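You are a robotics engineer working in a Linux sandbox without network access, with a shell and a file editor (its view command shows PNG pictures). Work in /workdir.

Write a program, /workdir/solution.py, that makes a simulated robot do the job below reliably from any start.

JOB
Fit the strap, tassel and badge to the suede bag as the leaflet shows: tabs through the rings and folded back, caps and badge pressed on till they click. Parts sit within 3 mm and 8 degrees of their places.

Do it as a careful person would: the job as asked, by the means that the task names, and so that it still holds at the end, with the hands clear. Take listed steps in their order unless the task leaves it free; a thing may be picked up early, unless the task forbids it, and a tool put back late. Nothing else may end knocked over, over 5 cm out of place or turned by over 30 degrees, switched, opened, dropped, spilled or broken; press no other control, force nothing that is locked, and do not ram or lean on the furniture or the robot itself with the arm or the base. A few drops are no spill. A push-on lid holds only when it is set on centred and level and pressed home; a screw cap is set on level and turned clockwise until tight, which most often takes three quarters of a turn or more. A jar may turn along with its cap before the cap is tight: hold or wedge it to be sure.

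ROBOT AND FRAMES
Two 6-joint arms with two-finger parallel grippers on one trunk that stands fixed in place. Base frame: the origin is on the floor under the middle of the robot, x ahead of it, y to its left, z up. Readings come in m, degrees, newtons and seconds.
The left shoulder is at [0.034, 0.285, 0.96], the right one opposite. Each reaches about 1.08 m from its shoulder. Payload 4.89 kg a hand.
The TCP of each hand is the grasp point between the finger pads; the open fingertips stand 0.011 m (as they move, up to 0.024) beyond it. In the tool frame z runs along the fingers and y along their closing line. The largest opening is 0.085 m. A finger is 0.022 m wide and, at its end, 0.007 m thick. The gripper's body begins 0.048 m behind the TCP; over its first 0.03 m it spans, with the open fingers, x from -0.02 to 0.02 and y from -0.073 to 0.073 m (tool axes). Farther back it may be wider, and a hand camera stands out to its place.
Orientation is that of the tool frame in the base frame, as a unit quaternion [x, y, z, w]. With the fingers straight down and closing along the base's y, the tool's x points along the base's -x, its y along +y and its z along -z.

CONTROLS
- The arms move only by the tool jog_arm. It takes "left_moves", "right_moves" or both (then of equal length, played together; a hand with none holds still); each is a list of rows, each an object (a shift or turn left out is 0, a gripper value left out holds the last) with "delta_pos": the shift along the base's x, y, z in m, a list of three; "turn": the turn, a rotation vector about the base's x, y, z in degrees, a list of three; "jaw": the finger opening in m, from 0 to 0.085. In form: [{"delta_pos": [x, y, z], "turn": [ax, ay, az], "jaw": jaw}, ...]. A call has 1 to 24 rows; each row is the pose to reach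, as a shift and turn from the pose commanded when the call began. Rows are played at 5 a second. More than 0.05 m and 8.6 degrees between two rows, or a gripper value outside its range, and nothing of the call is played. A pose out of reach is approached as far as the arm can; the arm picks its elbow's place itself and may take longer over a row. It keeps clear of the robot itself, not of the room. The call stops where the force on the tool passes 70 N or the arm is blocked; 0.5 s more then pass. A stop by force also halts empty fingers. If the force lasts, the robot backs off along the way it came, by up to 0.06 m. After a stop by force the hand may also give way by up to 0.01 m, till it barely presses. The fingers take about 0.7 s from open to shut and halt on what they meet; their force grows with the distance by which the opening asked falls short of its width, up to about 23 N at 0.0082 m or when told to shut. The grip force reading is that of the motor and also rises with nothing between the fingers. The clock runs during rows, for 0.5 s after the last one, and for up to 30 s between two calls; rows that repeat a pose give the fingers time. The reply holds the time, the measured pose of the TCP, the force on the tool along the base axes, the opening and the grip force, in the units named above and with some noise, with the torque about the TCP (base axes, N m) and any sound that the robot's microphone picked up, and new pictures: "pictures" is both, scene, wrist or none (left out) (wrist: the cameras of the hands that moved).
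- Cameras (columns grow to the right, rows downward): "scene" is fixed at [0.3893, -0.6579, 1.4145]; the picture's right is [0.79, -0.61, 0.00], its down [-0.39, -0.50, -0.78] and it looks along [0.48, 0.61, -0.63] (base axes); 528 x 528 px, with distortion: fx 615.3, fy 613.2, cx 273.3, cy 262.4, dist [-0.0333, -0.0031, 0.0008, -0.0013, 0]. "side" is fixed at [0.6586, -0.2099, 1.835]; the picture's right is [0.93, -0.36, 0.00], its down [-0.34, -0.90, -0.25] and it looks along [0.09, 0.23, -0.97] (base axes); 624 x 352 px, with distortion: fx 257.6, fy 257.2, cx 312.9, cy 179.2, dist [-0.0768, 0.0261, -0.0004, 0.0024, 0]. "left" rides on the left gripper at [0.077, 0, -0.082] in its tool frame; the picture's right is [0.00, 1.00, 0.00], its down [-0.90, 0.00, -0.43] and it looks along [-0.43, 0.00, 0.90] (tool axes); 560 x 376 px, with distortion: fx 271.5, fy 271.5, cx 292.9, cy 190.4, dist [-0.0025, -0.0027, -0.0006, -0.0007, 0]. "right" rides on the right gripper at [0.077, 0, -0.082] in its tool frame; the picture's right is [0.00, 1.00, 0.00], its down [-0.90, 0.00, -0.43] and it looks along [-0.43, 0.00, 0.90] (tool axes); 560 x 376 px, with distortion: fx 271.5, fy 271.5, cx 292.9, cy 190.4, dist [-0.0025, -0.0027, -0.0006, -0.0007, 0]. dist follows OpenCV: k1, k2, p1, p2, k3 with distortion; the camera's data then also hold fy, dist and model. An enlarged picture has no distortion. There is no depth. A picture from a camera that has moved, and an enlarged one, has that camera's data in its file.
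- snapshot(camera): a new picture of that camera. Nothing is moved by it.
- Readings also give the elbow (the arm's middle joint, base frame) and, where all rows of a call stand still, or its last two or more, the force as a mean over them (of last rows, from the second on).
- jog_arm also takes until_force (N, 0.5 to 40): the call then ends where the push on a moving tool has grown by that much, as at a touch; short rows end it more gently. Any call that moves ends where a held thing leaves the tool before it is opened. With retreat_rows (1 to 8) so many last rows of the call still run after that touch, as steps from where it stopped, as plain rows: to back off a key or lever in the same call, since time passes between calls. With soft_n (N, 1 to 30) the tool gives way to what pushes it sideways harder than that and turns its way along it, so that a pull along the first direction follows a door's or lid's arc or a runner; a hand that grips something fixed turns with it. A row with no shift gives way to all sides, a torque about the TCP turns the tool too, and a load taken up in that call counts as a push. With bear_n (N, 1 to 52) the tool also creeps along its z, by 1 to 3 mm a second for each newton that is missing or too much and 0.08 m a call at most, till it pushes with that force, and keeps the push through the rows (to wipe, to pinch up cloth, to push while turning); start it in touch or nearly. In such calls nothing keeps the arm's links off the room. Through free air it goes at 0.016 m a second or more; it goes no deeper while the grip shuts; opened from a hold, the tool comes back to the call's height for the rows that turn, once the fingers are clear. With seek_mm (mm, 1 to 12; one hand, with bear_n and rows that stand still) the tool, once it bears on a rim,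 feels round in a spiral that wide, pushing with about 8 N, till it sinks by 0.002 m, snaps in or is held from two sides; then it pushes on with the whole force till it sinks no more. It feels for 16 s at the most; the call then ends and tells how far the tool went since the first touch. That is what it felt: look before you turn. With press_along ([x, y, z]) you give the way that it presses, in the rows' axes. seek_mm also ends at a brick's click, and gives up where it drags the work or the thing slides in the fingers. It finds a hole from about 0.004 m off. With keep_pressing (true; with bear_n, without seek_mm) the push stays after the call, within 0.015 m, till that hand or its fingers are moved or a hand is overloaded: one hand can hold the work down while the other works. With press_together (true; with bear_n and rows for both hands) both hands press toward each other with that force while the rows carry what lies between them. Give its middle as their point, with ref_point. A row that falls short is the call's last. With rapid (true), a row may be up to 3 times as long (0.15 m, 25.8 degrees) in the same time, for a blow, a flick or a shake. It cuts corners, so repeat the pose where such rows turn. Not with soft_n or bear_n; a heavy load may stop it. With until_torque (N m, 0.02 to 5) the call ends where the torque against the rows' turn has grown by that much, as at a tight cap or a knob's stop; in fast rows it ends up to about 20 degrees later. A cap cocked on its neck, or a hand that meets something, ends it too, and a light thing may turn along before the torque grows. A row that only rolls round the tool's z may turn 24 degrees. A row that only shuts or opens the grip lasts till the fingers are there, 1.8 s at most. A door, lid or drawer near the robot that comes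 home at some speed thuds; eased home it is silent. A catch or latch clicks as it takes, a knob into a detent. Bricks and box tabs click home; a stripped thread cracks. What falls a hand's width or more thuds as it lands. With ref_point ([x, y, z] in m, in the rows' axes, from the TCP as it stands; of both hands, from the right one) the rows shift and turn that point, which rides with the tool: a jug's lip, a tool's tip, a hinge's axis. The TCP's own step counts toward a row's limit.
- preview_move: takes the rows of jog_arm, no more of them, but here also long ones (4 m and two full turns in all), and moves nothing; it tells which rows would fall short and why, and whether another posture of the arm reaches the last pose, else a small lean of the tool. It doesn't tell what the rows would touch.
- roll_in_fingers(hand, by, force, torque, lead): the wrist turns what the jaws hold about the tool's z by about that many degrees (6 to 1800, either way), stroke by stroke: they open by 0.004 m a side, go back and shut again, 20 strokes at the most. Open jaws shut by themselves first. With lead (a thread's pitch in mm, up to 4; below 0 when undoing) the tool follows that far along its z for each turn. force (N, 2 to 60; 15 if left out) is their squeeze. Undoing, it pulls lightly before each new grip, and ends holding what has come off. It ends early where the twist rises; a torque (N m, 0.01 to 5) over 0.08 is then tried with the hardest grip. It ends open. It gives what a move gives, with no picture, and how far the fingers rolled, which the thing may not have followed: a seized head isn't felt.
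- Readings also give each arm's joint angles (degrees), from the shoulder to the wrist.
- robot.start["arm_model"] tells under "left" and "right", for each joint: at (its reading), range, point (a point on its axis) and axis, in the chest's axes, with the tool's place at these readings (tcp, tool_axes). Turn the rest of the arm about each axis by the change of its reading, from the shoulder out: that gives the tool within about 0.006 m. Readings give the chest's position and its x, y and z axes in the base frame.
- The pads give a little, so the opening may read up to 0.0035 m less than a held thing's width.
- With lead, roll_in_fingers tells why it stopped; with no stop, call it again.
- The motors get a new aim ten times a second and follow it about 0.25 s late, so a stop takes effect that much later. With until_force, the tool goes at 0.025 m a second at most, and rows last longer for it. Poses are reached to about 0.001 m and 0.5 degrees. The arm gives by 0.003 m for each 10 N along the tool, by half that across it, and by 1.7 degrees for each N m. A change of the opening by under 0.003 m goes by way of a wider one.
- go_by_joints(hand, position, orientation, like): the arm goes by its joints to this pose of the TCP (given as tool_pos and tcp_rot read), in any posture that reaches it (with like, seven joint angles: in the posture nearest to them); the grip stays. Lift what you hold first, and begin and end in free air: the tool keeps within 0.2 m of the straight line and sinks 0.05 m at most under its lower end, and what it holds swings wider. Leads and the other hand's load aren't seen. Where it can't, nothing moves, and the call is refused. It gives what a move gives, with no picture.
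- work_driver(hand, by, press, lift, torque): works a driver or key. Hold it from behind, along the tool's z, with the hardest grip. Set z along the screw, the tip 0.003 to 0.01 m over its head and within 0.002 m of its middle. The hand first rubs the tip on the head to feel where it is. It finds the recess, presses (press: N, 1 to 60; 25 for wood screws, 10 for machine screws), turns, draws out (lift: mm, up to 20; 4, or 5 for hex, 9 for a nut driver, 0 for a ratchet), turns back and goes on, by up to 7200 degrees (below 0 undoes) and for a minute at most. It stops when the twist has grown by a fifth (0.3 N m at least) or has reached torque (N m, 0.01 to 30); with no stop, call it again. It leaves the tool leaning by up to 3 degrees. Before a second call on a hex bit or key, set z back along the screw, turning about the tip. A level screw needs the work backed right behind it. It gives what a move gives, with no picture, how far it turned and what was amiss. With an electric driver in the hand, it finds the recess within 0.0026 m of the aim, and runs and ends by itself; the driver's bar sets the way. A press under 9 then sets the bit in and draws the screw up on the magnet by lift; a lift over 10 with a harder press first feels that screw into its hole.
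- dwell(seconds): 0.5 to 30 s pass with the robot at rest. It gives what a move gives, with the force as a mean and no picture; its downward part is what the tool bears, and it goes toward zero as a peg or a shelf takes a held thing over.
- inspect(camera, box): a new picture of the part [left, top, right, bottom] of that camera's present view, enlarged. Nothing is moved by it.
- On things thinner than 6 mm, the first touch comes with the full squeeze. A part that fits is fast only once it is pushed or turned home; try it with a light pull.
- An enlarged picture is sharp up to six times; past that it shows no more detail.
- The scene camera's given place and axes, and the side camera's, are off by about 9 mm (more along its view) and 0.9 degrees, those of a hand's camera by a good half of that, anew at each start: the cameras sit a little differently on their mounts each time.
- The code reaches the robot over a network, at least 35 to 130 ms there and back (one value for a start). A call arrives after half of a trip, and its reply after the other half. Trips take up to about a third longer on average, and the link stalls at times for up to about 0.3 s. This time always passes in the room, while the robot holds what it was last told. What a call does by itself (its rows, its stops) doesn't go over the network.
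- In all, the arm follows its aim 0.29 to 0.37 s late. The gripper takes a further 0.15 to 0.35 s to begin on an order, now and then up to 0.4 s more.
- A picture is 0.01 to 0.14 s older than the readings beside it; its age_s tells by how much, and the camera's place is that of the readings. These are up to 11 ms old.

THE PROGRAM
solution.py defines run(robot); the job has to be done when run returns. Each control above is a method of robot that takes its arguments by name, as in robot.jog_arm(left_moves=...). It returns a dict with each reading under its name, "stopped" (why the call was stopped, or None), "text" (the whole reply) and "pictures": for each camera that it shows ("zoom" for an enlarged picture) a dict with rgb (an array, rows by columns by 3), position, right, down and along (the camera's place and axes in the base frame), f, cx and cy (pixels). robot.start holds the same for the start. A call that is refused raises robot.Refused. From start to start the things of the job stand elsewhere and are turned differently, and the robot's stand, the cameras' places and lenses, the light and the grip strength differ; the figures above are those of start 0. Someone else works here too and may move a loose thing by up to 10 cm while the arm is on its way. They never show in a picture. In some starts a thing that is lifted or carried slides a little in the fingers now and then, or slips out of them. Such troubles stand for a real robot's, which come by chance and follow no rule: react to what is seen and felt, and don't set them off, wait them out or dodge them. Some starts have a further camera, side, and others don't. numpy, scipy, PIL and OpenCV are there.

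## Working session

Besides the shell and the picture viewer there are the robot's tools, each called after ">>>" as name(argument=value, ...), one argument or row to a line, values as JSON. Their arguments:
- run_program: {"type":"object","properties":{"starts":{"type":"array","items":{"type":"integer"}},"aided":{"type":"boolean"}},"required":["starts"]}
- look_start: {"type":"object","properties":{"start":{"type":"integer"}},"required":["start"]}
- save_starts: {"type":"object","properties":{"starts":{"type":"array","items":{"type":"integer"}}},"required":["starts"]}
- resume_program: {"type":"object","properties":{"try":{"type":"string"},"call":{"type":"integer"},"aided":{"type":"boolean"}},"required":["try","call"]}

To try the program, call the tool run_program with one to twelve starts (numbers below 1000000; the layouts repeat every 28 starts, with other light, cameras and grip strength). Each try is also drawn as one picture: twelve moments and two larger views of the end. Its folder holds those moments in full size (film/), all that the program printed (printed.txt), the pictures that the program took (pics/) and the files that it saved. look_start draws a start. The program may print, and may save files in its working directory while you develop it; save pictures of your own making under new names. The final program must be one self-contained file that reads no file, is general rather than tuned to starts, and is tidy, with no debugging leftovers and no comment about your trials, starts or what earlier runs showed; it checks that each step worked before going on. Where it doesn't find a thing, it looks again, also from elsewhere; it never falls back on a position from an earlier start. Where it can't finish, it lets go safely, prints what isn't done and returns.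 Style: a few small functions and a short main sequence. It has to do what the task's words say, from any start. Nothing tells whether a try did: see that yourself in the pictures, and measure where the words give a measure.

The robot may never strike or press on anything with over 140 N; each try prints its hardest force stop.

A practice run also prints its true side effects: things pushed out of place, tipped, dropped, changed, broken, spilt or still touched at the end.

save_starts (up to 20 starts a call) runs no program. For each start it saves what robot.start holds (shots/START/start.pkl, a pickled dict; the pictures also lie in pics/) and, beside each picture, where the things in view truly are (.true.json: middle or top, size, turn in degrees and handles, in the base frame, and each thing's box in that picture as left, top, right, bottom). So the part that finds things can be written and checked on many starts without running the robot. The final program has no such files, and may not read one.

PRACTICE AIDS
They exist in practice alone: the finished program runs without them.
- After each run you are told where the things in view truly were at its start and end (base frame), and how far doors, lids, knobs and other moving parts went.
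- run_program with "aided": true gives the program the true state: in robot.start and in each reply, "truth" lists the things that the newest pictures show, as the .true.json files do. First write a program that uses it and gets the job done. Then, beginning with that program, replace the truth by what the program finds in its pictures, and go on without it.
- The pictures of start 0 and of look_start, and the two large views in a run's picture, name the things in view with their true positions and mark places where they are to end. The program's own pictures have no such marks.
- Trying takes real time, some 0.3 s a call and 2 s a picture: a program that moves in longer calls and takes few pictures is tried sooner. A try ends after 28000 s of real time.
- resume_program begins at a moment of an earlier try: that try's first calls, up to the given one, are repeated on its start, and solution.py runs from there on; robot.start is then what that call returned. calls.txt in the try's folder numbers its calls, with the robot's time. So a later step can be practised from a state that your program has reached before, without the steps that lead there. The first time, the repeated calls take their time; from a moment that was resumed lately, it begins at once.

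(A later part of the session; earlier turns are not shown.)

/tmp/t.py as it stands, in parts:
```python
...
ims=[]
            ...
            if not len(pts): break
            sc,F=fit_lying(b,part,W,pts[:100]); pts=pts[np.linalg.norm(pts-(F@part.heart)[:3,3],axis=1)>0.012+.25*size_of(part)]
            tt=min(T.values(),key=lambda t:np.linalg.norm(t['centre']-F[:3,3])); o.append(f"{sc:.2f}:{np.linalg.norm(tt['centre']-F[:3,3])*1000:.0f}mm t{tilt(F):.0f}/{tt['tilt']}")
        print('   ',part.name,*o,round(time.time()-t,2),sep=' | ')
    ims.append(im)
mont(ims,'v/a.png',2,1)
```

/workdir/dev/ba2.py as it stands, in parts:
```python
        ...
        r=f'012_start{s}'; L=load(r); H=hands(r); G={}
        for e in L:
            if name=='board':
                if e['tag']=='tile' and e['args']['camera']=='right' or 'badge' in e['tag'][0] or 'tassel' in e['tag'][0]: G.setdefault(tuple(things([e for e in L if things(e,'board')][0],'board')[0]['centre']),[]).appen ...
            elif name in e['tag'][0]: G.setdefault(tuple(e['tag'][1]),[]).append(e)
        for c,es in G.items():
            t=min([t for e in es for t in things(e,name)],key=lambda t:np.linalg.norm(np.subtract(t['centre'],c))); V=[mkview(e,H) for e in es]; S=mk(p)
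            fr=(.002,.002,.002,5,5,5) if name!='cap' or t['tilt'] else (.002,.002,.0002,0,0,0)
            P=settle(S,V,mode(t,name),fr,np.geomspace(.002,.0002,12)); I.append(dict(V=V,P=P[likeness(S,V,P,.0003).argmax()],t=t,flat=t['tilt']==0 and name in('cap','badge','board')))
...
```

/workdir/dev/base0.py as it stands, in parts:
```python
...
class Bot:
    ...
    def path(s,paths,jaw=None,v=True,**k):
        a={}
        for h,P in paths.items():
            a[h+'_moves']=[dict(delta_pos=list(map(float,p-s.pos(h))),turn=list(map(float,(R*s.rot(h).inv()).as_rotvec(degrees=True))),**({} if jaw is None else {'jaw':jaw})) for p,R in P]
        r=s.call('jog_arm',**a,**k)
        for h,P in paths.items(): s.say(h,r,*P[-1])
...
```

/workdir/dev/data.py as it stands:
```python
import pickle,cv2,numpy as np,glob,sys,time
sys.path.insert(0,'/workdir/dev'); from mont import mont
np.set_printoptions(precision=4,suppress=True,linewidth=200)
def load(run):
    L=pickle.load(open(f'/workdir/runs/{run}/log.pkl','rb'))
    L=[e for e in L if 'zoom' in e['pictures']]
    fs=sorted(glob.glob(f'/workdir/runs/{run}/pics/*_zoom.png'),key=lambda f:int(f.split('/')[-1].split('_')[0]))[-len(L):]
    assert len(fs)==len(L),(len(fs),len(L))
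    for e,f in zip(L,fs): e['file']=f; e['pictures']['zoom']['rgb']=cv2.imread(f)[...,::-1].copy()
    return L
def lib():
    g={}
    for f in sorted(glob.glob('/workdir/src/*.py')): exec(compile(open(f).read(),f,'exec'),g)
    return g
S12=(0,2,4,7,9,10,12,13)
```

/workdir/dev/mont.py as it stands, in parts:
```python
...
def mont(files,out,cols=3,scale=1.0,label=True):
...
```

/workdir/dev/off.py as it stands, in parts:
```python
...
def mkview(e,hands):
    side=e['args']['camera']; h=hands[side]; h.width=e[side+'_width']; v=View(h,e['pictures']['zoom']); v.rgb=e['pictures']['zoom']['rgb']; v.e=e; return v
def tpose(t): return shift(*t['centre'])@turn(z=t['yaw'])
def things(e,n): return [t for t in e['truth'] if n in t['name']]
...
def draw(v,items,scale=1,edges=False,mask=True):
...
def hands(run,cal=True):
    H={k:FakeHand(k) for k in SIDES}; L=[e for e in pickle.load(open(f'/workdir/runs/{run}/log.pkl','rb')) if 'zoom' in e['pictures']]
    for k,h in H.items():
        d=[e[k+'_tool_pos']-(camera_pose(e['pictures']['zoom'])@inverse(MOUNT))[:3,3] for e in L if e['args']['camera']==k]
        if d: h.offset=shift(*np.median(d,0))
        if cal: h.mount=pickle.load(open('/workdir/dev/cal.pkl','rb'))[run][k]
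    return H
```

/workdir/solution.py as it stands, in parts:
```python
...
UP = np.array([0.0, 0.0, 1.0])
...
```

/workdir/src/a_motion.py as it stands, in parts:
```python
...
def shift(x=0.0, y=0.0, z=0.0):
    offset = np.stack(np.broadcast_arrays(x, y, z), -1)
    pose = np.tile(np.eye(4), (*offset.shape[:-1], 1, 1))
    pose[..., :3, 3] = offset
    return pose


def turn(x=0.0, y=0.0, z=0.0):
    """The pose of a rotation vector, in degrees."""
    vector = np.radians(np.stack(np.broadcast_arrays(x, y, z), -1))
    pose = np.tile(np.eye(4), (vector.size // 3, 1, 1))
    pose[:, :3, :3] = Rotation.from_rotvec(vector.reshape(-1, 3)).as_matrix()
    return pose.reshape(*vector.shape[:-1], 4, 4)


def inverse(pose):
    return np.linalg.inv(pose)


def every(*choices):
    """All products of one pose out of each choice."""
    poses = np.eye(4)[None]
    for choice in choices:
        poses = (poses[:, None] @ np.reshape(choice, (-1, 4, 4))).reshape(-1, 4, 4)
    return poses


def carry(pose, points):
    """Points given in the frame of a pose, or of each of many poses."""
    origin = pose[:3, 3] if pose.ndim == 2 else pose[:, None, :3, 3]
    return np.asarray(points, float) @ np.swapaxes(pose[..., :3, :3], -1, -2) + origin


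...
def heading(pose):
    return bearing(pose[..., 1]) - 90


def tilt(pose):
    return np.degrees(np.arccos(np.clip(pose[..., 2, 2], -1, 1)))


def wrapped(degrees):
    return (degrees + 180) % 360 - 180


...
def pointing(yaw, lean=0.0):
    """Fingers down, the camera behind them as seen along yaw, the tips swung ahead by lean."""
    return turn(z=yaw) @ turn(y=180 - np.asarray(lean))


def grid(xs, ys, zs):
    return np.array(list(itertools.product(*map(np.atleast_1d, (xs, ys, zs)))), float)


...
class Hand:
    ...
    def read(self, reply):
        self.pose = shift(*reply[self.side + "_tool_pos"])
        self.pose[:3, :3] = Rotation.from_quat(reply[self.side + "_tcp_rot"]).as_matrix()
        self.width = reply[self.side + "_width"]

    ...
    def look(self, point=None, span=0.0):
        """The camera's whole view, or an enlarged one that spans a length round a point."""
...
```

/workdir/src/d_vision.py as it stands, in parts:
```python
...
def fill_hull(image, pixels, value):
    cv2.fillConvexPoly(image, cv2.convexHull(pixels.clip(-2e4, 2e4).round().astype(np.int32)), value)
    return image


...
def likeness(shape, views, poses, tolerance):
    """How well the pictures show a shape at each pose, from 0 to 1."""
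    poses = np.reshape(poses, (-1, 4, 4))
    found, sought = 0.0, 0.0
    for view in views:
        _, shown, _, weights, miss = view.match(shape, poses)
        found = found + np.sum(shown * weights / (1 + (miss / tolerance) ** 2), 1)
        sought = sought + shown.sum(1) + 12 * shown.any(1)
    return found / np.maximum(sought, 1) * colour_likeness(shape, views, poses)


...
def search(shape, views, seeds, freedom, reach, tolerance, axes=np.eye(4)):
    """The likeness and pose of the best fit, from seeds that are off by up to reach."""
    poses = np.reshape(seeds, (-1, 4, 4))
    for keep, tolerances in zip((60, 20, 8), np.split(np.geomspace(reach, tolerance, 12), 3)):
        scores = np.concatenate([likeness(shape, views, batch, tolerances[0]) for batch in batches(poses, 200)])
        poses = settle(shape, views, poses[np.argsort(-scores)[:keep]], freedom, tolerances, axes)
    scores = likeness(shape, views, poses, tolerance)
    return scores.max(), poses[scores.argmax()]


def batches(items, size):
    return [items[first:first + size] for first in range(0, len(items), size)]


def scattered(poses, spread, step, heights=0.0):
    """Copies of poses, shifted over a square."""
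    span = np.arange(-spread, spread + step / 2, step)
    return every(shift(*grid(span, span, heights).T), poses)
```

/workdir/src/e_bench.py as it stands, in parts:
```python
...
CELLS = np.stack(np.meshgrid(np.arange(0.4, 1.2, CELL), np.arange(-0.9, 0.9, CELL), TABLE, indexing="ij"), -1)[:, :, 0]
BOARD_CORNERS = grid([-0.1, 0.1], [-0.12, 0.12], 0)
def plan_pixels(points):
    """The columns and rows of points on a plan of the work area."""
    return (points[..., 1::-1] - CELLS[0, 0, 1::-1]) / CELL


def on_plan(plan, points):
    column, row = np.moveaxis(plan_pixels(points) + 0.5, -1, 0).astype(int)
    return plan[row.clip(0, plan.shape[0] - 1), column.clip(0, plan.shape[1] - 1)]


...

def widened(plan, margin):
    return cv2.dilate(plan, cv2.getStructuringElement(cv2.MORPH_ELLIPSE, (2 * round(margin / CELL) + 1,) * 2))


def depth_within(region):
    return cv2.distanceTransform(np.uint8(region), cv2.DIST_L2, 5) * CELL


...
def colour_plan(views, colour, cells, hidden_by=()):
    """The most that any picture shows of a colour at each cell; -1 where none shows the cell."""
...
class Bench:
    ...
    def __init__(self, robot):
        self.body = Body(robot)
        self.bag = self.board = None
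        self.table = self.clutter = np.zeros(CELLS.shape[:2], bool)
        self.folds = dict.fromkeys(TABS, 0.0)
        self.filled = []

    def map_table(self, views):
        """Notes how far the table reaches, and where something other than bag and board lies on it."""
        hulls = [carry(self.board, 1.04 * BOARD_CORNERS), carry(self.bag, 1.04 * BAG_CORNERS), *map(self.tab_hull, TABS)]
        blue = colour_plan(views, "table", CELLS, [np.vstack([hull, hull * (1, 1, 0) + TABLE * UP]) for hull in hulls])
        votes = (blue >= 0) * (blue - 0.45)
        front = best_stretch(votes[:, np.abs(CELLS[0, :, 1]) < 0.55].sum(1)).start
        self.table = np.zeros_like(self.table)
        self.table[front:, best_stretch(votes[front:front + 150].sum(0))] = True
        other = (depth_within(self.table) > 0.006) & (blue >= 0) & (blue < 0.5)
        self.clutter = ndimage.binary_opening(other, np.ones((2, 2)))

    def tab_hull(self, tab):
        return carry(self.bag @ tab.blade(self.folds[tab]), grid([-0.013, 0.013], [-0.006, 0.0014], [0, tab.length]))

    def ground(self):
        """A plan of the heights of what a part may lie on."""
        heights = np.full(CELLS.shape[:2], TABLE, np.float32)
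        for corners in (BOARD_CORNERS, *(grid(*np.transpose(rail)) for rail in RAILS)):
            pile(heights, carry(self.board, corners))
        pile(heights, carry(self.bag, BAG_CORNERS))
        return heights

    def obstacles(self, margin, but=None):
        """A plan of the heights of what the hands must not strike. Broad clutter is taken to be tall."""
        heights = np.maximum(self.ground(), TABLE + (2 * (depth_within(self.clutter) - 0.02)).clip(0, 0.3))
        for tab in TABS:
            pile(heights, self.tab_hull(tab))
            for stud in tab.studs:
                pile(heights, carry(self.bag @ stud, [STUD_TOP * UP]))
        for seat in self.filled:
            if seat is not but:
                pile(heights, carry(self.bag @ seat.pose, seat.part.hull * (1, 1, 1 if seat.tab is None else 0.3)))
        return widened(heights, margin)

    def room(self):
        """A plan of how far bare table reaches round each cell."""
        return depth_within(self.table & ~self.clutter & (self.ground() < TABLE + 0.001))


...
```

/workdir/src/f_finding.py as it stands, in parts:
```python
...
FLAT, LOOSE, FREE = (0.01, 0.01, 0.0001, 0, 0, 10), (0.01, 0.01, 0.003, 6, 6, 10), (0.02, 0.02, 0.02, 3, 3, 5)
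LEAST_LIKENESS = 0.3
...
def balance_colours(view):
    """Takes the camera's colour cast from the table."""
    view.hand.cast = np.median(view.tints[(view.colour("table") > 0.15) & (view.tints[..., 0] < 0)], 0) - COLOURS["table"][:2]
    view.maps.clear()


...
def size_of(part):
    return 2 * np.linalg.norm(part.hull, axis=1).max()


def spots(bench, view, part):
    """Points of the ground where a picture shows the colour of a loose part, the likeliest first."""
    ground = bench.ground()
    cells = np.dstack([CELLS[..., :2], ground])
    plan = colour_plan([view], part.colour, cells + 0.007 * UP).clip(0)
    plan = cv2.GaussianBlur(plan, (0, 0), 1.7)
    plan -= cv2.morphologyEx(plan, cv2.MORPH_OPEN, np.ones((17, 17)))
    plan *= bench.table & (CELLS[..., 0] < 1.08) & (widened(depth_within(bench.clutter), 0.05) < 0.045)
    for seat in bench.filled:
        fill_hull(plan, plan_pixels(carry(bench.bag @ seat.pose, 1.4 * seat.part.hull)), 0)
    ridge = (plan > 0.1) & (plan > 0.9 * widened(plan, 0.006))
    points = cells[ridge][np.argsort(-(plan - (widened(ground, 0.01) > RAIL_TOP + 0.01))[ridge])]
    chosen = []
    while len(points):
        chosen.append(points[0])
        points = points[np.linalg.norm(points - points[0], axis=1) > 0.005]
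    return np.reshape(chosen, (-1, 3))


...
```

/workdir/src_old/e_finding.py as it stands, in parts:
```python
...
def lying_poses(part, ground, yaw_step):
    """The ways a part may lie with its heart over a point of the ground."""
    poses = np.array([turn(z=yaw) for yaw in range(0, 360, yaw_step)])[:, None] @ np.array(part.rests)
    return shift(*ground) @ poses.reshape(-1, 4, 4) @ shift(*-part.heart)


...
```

View /workdir/v/a.png

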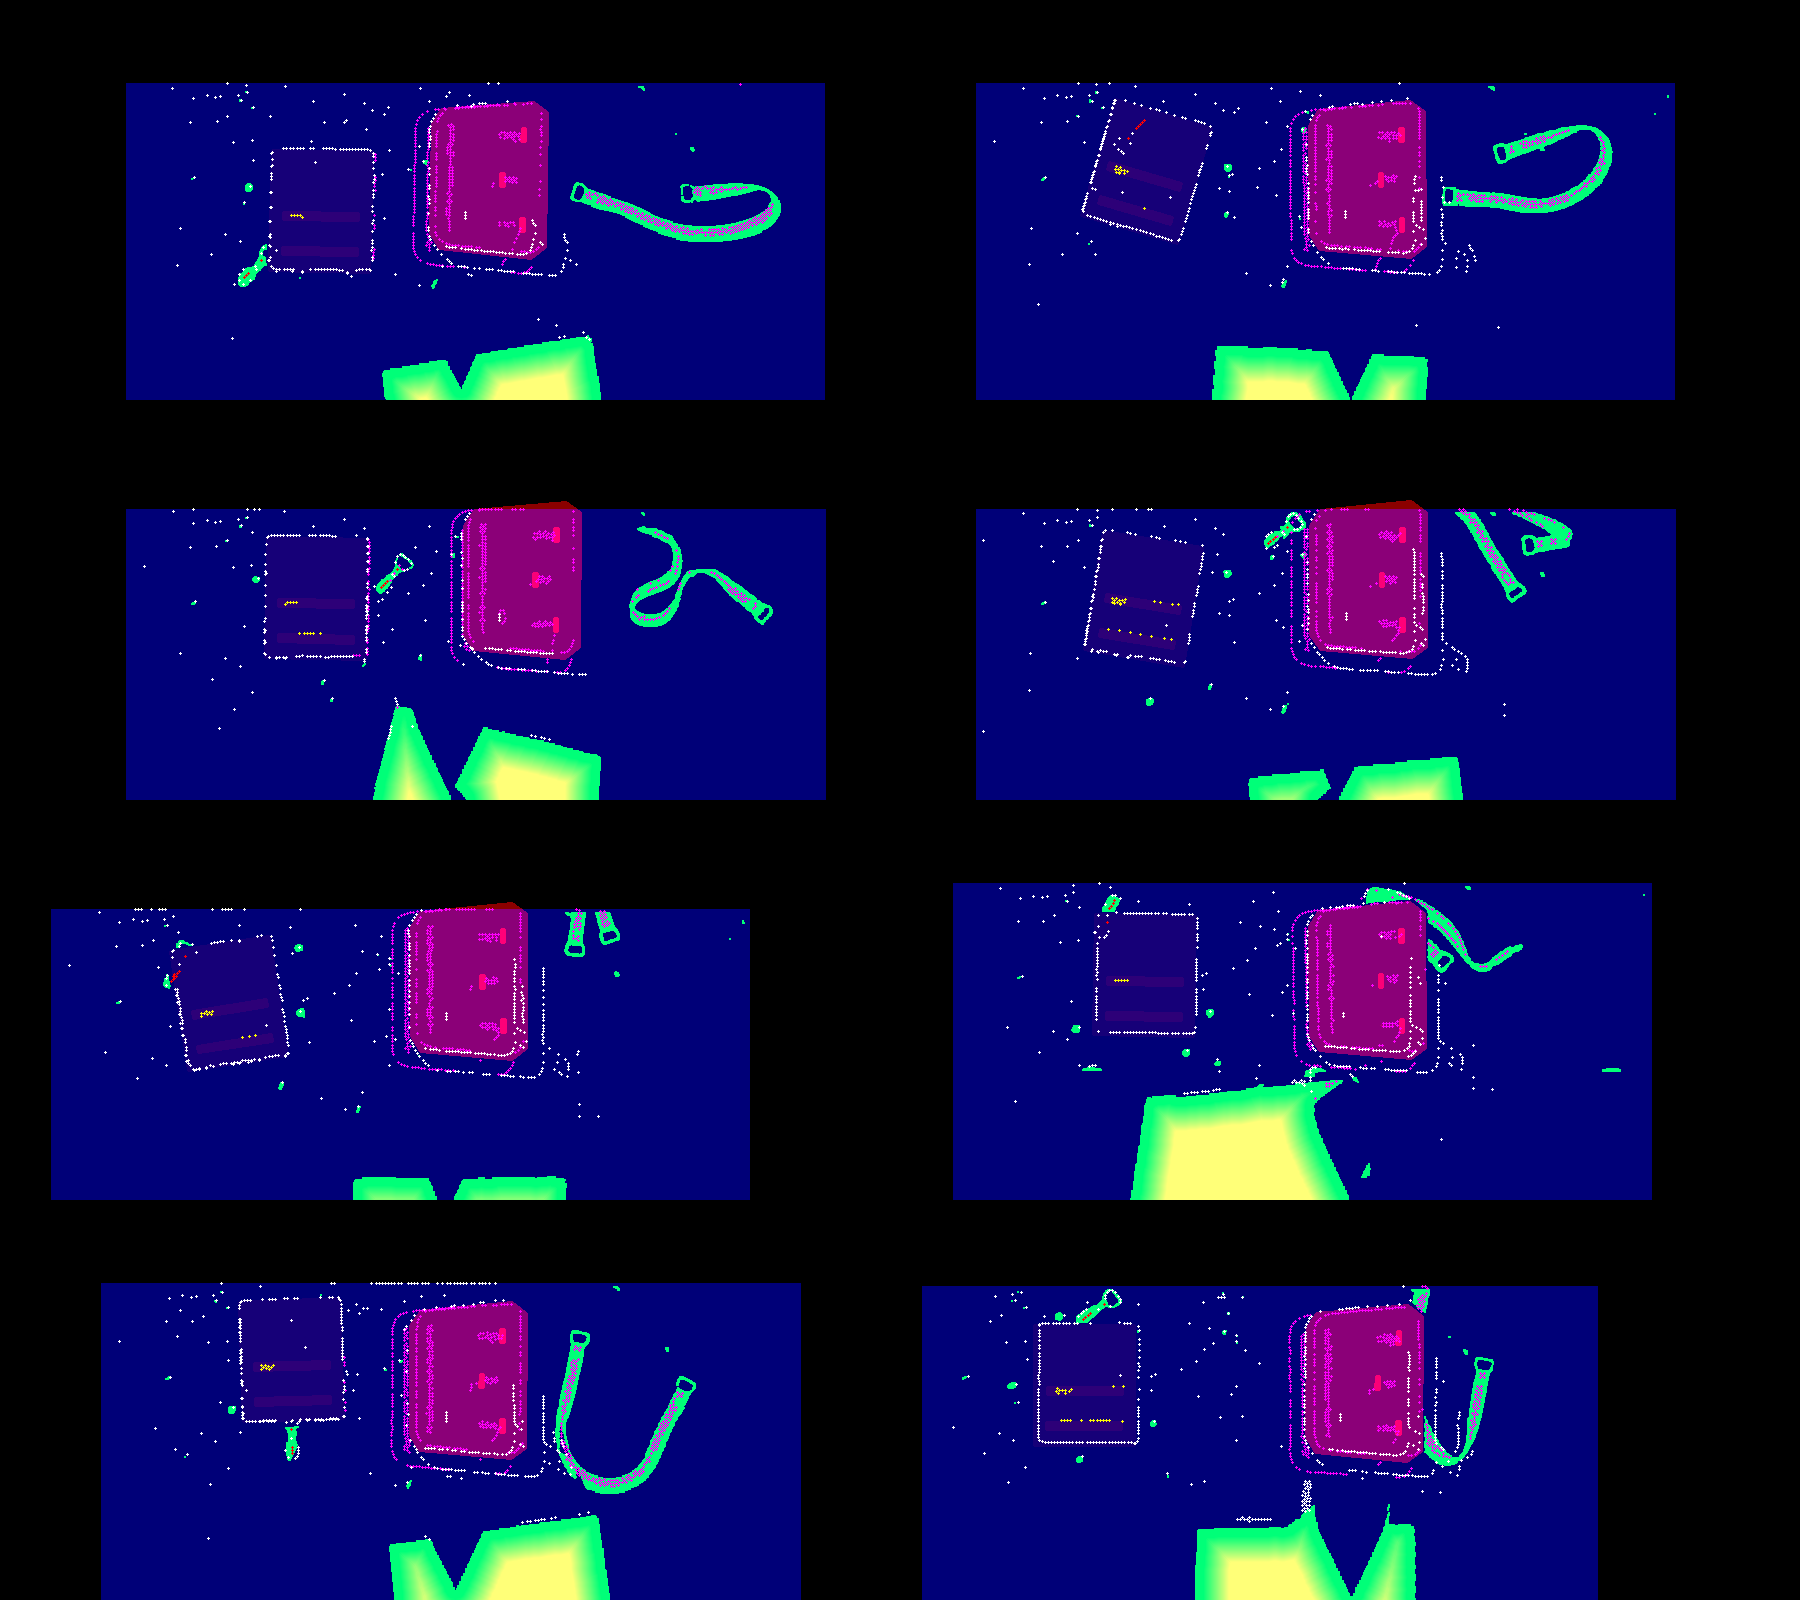

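```bash
cd /workdir && python - <<'E'
p='src/f_finding.py'; s=open(p).read()
a=s.index('def spots(')
s=s[:a]+'''def lying_poses(part, points, rests):
    """For each point of the ground, the poses in which a part may lie over it."""
    yaws = turn(z=np.arange(0, 360, 45 if part is CAP else 18))
    return every(shift(*np.transpose(points)), yaws, rests, inverse(part.heart))


def spots(bench, view, part):
    """Points of the ground where a picture may show a loose part, the likeliest first."""
    cells = np.dstack([CELLS[..., :2], bench.ground()])
    on_bag = cells[..., 2] > RAIL_TOP + 0.01
    plans = [colour_plan([view], part.colour, cells + 0.007 * UP, hulls) for hulls in ([], bench.bag_hulls())]
    plan = cv2.GaussianBlur(np.where(on_bag, *plans).clip(0), (0, 0), 1.7)
    plan -= cv2.morphologyEx(plan, cv2.MORPH_OPEN, np.ones((17, 17)))
    plan *= bench.table & (bench.tall < TABLE + 0.01) & (CELLS[..., 0] < 1.1)
    for seat in bench.filled:
        fill_hull(plan, plan_pixels(carry(bench.bag @ seat.pose, 1.4 * seat.part.hull)), 0)
    ridge = (plan > 0.12) & (plan > 0.9 * widened(plan, 0.006))
    points = thinned(cells[ridge][np.argsort(-plan[ridge])], 0.007)[:240]
    if not len(points):
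        return points
    scores = likeness(part.shape, [view], lying_poses(part, points, part.rests), 0.002).reshape(len(points), -1).max(1)
    return points[np.argsort(-scores * np.sqrt(on_plan(plan, points)) / (1 + on_plan(on_bag, points)))]


def thinned(points, spacing):
    chosen = []
    while len(points):
        chosen.append(points[0])
        points = beyond(points, points[0], spacing)
    return np.reshape(chosen, (-1, 3))


def beyond(points, middle, radius):
    return points[np.linalg.norm((points - middle)[:, :2], axis=1) > radius]


def sharpness(view, point):
    """How closely the edges of a picture can be expected to fit."""
    return max(0.0003, np.linalg.norm(view.pose[:3, 3] - point) / view.focal)


def refit(part, views, pose, spread=0.006):
    """The likeness and pose of a part that lies about as given."""
    seeds = scattered(pose, spread, 0.003)
    return search(part.shape, views, seeds, FLAT if part is CAP else LOOSE, 0.002, sharpness(views[-1], pose[:3, 3]))


def fit_lying(part, views, points):
    """The likeness and pose of a part that lies in any way over one of some points of the ground."""
    fits = []
    for number, rest in enumerate(part.rests):
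        rough = search(part.shape, views, lying_poses(part, points, rest), FLAT, 0.004, 0.001)[1]
        score, pose = refit(part, views, rough)
        fits.append((score * (0.93 if number else 1), pose))
    return max(fits, key=lambda fit: fit[0])


def lookouts(hand):
    places = ((0.74, 0.1, 1.1, 5), (0.74, 0.56, 1.1, 5), (0.92, 0.34, 1.1, 10), (0.7, -0.1, 1.05, 0))
    return [hand.rest, *(shift(x, y * hand.sign, z) @ pointing(0, lean) for x, y, z, lean in places)]


def sightings(bench, hand, part):
    """Yields the pose of each loose part of a kind that the hand's camera shows from where it is."""
    points = spots(bench, hand.look(), part)
    for _ in range(8):
        if not len(points):
            return
        near = points[np.linalg.norm(points - points[0], axis=1) < 0.4 * size_of(part)]
        score, pose = fit_lying(part, [hand.look(points[0], 0.03 + 1.5 * size_of(part))], near)
        points = beyond(points, points[0], 0.005 + 0.25 * size_of(part))
        if score > LEAST_LIKENESS:
            points = beyond(points, (pose @ part.heart)[:3, 3], 0.01 + 0.25 * size_of(part))
            yield pose
'''
open(p,'w').write(s)
p='src/d_vision.py'; s=open(p).read()
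s=s.replace('''    poses = np.reshape(poses, (-1, 4, 4))
    found, sought = 0.0, 0.0
''','''    poses = np.reshape(poses, (-1, 4, 4))
    if len(poses) > 200:
        return np.concatenate([likeness(shape, views, batch, tolerance) for batch in batches(poses, 200)])
    found, sought = 0.0, 0.0
''').replace("scores = np.concatenate([likeness(shape, views, batch, tolerances[0]) for batch in batches(poses, 200)])","scores = likeness(shape, views, poses, tolerances[0])")
open(p,'w').write(s)
p='src/e_bench.py'; s=open(p).read()
s=s.replace('''        hulls = [carry(self.board, 1.04 * BOARD_CORNERS), carry(self.bag, 1.04 * BAG_CORNERS), *map(self.tab_hull, TABS)]
        blue = colour_plan(views, "table", CELLS, [np.vstack([hull, hull * (1, 1, 0) + TABLE * UP]) for hull in hulls])
''','''        blue = colour_plan(views, "table", CELLS, [standing(carry(self.board, 1.04 * BOARD_CORNERS)), *self.bag_hulls()])
''').replace('''    def tab_hull(self, tab):''','''    def bag_hulls(self):
        return [standing(carry(self.bag, 1.04 * BAG_CORNERS)), *map(self.tab_hull, TABS)]

    def tab_hull(self, tab):''').replace('''def widened(''','''def standing(top):
    """The corners of a thing's top, with those under them on the table."""
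    return np.vstack([top, top * (1, 1, 0) + TABLE * UP])


def widened(''').replace('''        self.clutter = ndimage.binary_opening(other, np.ones((2, 2)))
''','''        self.clutter = ndimage.binary_opening(other, np.ones((2, 2)))
        broad = np.float32(widened(np.uint8(depth_within(self.clutter) > 0.04), 0.07) * self.clutter)
        if broad.any():
            fill_hull(broad, plan_pixels(CELLS[broad > 0]), 1)
        self.tall = TABLE + (2 * depth_within(broad)).clip(0, 0.3)
''').replace('''        """Notes how far the table reaches, and where something other than bag and board lies on it."""''','''        """Notes how far the table reaches and what else lies on it. What is broad, like the leaflet, is taken to be tall."""''').replace(''' Broad clutter is taken to be tall."""
        heights = np.maximum(self.ground(), TABLE + (2 * (depth_within(self.clutter) - 0.02)).clip(0, 0.3))''','''"""
        heights = np.maximum(self.ground(), self.tall)''').replace("self.bag = self.board = None","self.bag = self.board = self.tall = None").replace("(self.ground() < TABLE + 0.001))","(self.obstacles(0) < TABLE + 0.001))")
open(p,'w').write(s)
s=open('/tmp/t.py').read()
s=s.replace("sc,F=fit_lying(b,part,W,pts[:100]); pts=pts[np.linalg.norm(pts-(F@part.heart)[:3,3],axis=1)>0.012+.25*size_of(part)]","sc,F=fit_lying(part,W,pts[np.linalg.norm(pts-pts[0],axis=1)<.4*size_of(part)]); pts=beyond(beyond(pts,pts[0],0.005+.25*size_of(part)),(F@part.heart)[:3,3],0.01+.25*size_of(part))")
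s=s.replace("    ims.append(im)","""    for e in L:
        if isinstance(e['tag'],tuple):
            part=[p for p in (RING,CAP,TASSEL,BADGE) if p.name in e['tag'][0]][0]; c=np.array(e['tag'][1]); v=mkview(e,H)
            if s in (10,13) or not things(e,part.name): continue
            tt=min(things(e,part.name),key=lambda t:np.linalg.norm(t['centre']-c)); p=(tpose(tt)@part.heart)[:3,3]+grid([-.004,.004],[-.004,.004],0); p[:,2]=on_plan(b.ground(),p)
            sc,F=fit_lying(part,[v],p); print(f" {part.name[-4:]} {sc:.2f}:{np.linalg.norm(tt['centre']-F[:3,3])*1000:.0f}mm t{tilt(F):.0f}/{tt['tilt']}"+(f" y{wrapped(heading(F)-tt['yaw']):.0f}" if part is not CAP else ''),end=';')
    print(); ims.append(im)""")
open('/tmp/t.py','w').write(s)
E
python /tmp/t.py
```

```text
0 [ 0.1028 -0.0281] bag 0.62 [-1.3, 0.4] 0.0 board 0.75 [1.2, -1.6] -0.1 0.33 0.19
    | strap ring | 240 | 0.76:1mm t3/0 | 0.79:3mm t2/0 | 0.42:88mm t100/0 | 0.99
    | cap | 172 | 0.57:1mm t0/0 | 0.52:0mm t0/0 | 0.32:4mm t0/85 | 0.37:95mm t0/0 | 0.28:72mm t0/0 | 0.35:0mm t0/0 | 0.36:2mm t0/87 | 1.02
    | tassel | 3 | 0.60:4mm t7/9 | 0.22
    | badge | 4 | 0.59:2mm t170/0 | 0.26
 ssel 0.61:2mm t5/9 y1; ssel 0.38:3mm t3/9 y-3; cap 0.68:0mm t0/0; cap 0.58:0mm t0/0; cap 0.39:0mm t86/85; cap 0.28:3mm t0/85; cap 0.47:1mm t0/0; cap 0.29:3mm t0/87; cap 0.29:4mm t0/87; adge 0.59:1mm t176/0 y-1; adge 0.66:1mm t3/0 y-0; ring 0.51:1mm t5/0 y1; ring 0.43:3mm t4/0 y-5; ring 0.53:2mm t2/0 y-1; ring 0.35:2mm t4/0 y-10;
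2 [0.0325 0.0024] bag 0.61 [-0.3, -0.3] 0.4 board 0.75 [0.1, -1.0] -0.3 0.32 0.19
    | strap ring | 240 | 0.37:112mm t81/0 | 0.72:1mm t2/0 | 0.36:55mm t92/0 | 0.96
    | cap | 212 | 0.59:1mm t0/180 | 0.49:118mm t0/180 | 0.61:1mm t0/0 | 0.60:0mm t0/0 | 0.60:1mm t0/0 | 0.53:0mm t0/0 | 0.17:103mm t86/0 | 1.02
    | tassel | 4 | 0.69:2mm t5/0 | 0.23
    | badge | 6 | 0.46:4mm t177/0 | 0.27
 ssel 0.54:2mm t3/0 y1; ssel 0.52:1mm t3/0 y1; cap 0.38:1mm t0/0; cap 0.65:1mm t0/0; cap 0.60:0mm t0/0; cap 0.76:0mm t180/180; cap 0.69:1mm t0/180; cap 0.64:0mm t0/0; adge 0.65:0mm t3/0 y180; adge 0.65:4mm t5/0 y-179; ring 0.46:1mm t7/0 y-3; ring 0.51:3mm t3/0 y-0; ring 0.44:2mm t2/0 y1; ring 0.39:1mm t4/0 y-3;
4 [0.0039 0.0114] bag 0.66 [-0.6, -0.2] -0.2 board 0.78 [1.8, -0.1] 0.2 0.31 0.19
    | strap ring | 205 | 0.51:9mm t90/98 | 0.77:1mm t3/0 | 0.41:78mm t98/0 | 0.98
    | cap | 157 | 0.52:0mm t0/0 | 0.42:3mm t180/0 | 0.47:0mm t0/0 | 0.59:1mm t0/0 | 0.61:1mm t0/0 | 0.41:170mm t0/0 | 0.26:175mm t86/0 | 1.03
    | tassel | 4 | 0.72:1mm t3/0 | 0.23
    | badge | 4 | 0.60:4mm t103/0 | 0.25
 ssel 0.60:2mm t4/0 y1; ssel 0.42:5mm t4/0 y2; cap 0.62:0mm t0/0; cap 0.51:1mm t0/0; cap 0.59:0mm t0/0; cap 0.57:1mm t0/0; cap 0.62:0mm t0/0; adge 0.60:2mm t165/0 y0; adge 0.59:0mm t176/0 y1; ring 0.66:2mm t5/0 y-0; ring 0.57:3mm t5/0 y-0; ring 0.22:8mm t96/98 y-150; ring 0.27:6mm t93/98 y-136;
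7 [-0.0123  0.0215] bag 0.63 [0.3, 0.5] 0.2 board 0.79 [1.7, 0.0] -0.4 0.32 0.19
    | strap ring | 201 | 0.39:27mm t90/0 | 0.76:4mm t4/0 | 0.32:183mm t171/0 | 1.05
    | cap | 189 | 0.68:0mm t0/0 | 0.11:8mm t86/0 | 0.49:1mm t0/0 | 0.35:52mm t0/0 | 0.49:1mm t0/0 | 0.58:1mm t0/0 | 0.22:69mm t86/0 | 1.03
    | tassel | 3 | 0.62:1mm t4/0 | 0.23
    | badge | 17 | 0.50:3mm t170/0 | 0.28
 ssel 0.50:6mm t5/0 y0; ssel 0.42:4mm t2/0 y0; cap 0.60:0mm t0/0; cap 0.60:0mm t0/0; cap 0.61:0mm t0/0; cap 0.57:0mm t0/0; cap 0.64:0mm t0/0; adge 0.57:1mm t177/0 y179; adge 0.70:1mm t2/0 y-180; ring 0.40:2mm t4/0 y3; ring 0.47:1mm t3/0 y-1; ring 0.62:0mm t5/0 y-1; ring 0.50:2mm t3/0 y-0;
9 [ 0.0083 -0.0031] bag 0.59 [0.1, 0.5] 0.1 board 0.68 [1.3, -2.0] -0.2 0.31 0.19
    | strap ring | 157 | 0.67:5mm t173/180 | 0.75:5mm t5/0 | 0.37:32mm t88/0 | 1.04
    | cap | 210 | 0.55:1mm t0/0 | 0.51:126mm t86/0 | 0.52:1mm t0/0 | 0.62:2mm t0/0 | 0.68:1mm t0/0 | 0.54:1mm t0/0 | 0.22:122mm t86/0 | 1.11
    | tassel | 5 | 0.77:3mm t2/0 | 0.23
    | badge | 8 | 0.51:2mm t177/0 | 0.27
 ssel 0.52:2mm t9/0 y1; ssel 0.48:2mm t3/0 y1; cap 0.63:0mm t0/0; cap 0.64:1mm t0/0; cap 0.59:1mm t0/0; cap 0.61:0mm t0/0; cap 0.58:1mm t0/0; adge 0.66:1mm t6/0 y-0; adge 0.49:3mm t5/0 y180; ring 0.34:6mm t176/180 y179; ring 0.15:22mm t176/180 y180; ring 0.37:1mm t4/0 y-5; ring 0.52:3mm t6/0 y1;
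10 [ 0.0313 -0.0014] bag 0.59 [1.0, -2.3] 0.4 board 0.65 [0.5, -2.6] 0.1 0.33 0.19

12 [-0.0928 -0.0266] bag 0.63 [-0.4, 0.4] -0.2 board 0.7 [-0.1, 0.5] -0.2 0.31 0.19
    | strap ring | 240 | 0.62:3mm t171/0 | 0.73:1mm t1/0 | 0.34:105mm t92/0 | 1.09
    | cap | 211 | 0.65:1mm t0/0 | 0.58:1mm t0/180 | 0.59:1mm t0/0 | 0.65:0mm t0/0 | 0.47:134mm t0/180 | 0.27:120mm t86/0 | 0.23:107mm t86/0 | 1.06
    | tassel | 3 | 0.69:5mm t5/8 | 0.23
    | badge | 7 | 0.62:6mm t113/0 | 0.27
 ssel 0.54:5mm t5/8 y1; ssel 0.56:2mm t6/8 y1; cap 0.28:3mm t0/85; cap 0.33:4mm t86/85; cap 0.59:1mm t0/0; cap 0.67:0mm t0/0; cap 0.69:0mm t0/0; cap 0.64:1mm t180/180; cap 0.55:2mm t0/180; adge 0.63:1mm t178/0 y-1; adge 0.74:0mm t4/0 y-0; ring 0.42:3mm t4/0 y-3; ring 0.47:2mm t2/0 y-3; ring 0.41:3mm t8/0 y7; ring 0.42:2mm t5/0 y-6;
13 [-0.0321  0.0016] bag 0.65 [6.3, -7.6] -0.4 board 0.72 [2.3, -11.8] -0.3 0.31 0.19
```

```bash
cd /workdir && cat > dev/closeups.py <<'E'
# close-up fit test: python dev/closeups.py name [picture indices]
import sys; sys.path.insert(0,'/workdir/dev')
from off import *
name=sys.argv[1]; show=list(map(int,sys.argv[2:])); ims=[]; n=0; t0=time.time(); rng=np.random.default_rng(0)
part=[p for p in (RING,CAP,TASSEL,BADGE) if name in p.name][0]
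for s in (0,2,4,7,9,12):
    r=f'012_start{s}'; L=load(r); H=hands(r)
    for e in L:
        if e['tag']=='survey1': balance_colours(mkview(e,H))
    for e in L:
        if isinstance(e['tag'],tuple) and name in e['tag'][0] and things(e,name):
            c=np.array(e['tag'][1]); v=mkview(e,H); tt=min(things(e,name),key=lambda t:np.linalg.norm(t['centre']-c))
            T=tpose(tt)
            if name=='ring' and tt['tilt']>45: T=shift(*tt['centre'])@turn(z={4:-22,9:107}[s])
            p=(T@part.heart)[:3,3]+grid([-.004,.004],[-.004,.004],0)+rng.normal(0,.002,3); p[:,2]=RAIL_TOP if name=='badge' else BOARD_TOP if tt['centre'][2]>.7535 and name!='ring' else TABLE
            sc,F=fit_lying(part,[v],p); print(f"#{n} {sc:.2f}:{np.linalg.norm(tt['centre']-F[:3,3])*1000:.1f}mm t{tilt(F):.0f}/{tt['tilt']}"+(f" y{wrapped(heading(F)-heading(T)):.0f}" if part is not CAP else ''),end='; ')
            if n in show: ims.append(draw(v,[(part.shape,F)],1.4,edges=True))
            n+=1
print('\n',round((time.time()-t0)/n,2))
if ims: mont(ims,'/workdir/v/a.png',2,1)
E
python dev/closeups.py ring 1 3 10 11 16 17
```

```text
#0 0.55:1.0mm t3/0 y1; #1 0.61:2.2mm t2/0 y1; #2 0.54:0.8mm t1/0 y-1; #3 0.60:1.8mm t2/0 y-0; #4 0.57:0.5mm t0/0 y-1; #5 0.49:1.0mm t5/0 y1; #6 0.44:1.5mm t1/0 y1; #7 0.54:1.6mm t4/0 y2; #8 0.71:1.1mm t2/0 y0; #9 0.56:2.5mm t5/0 y-0; #10 0.30:4.1mm t92/98 y3; #11 0.32:2.2mm t92/98 y0; #12 0.37:1.2mm t177/0 y-2; #13 0.45:1.4mm t3/0 y1; #14 0.69:0.7mm t2/0 y-0; #15 0.55:2.1mm t2/0 y0; #16 0.50:1.0mm t177/180 y-1; #17 0.54:0.9mm t177/180 y-1; #18 0.66:1.0mm t2/0 y0; #19 0.48:3.3mm t8/0 y-0; #20 0.47:1.0mm t179/0 y-0; #21 0.51:2.1mm t2/0 y-2; #22 0.66:0.4mm t1/0 y-0; #23 0.47:1.8mm t5/0 y0; 
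 0.29
```

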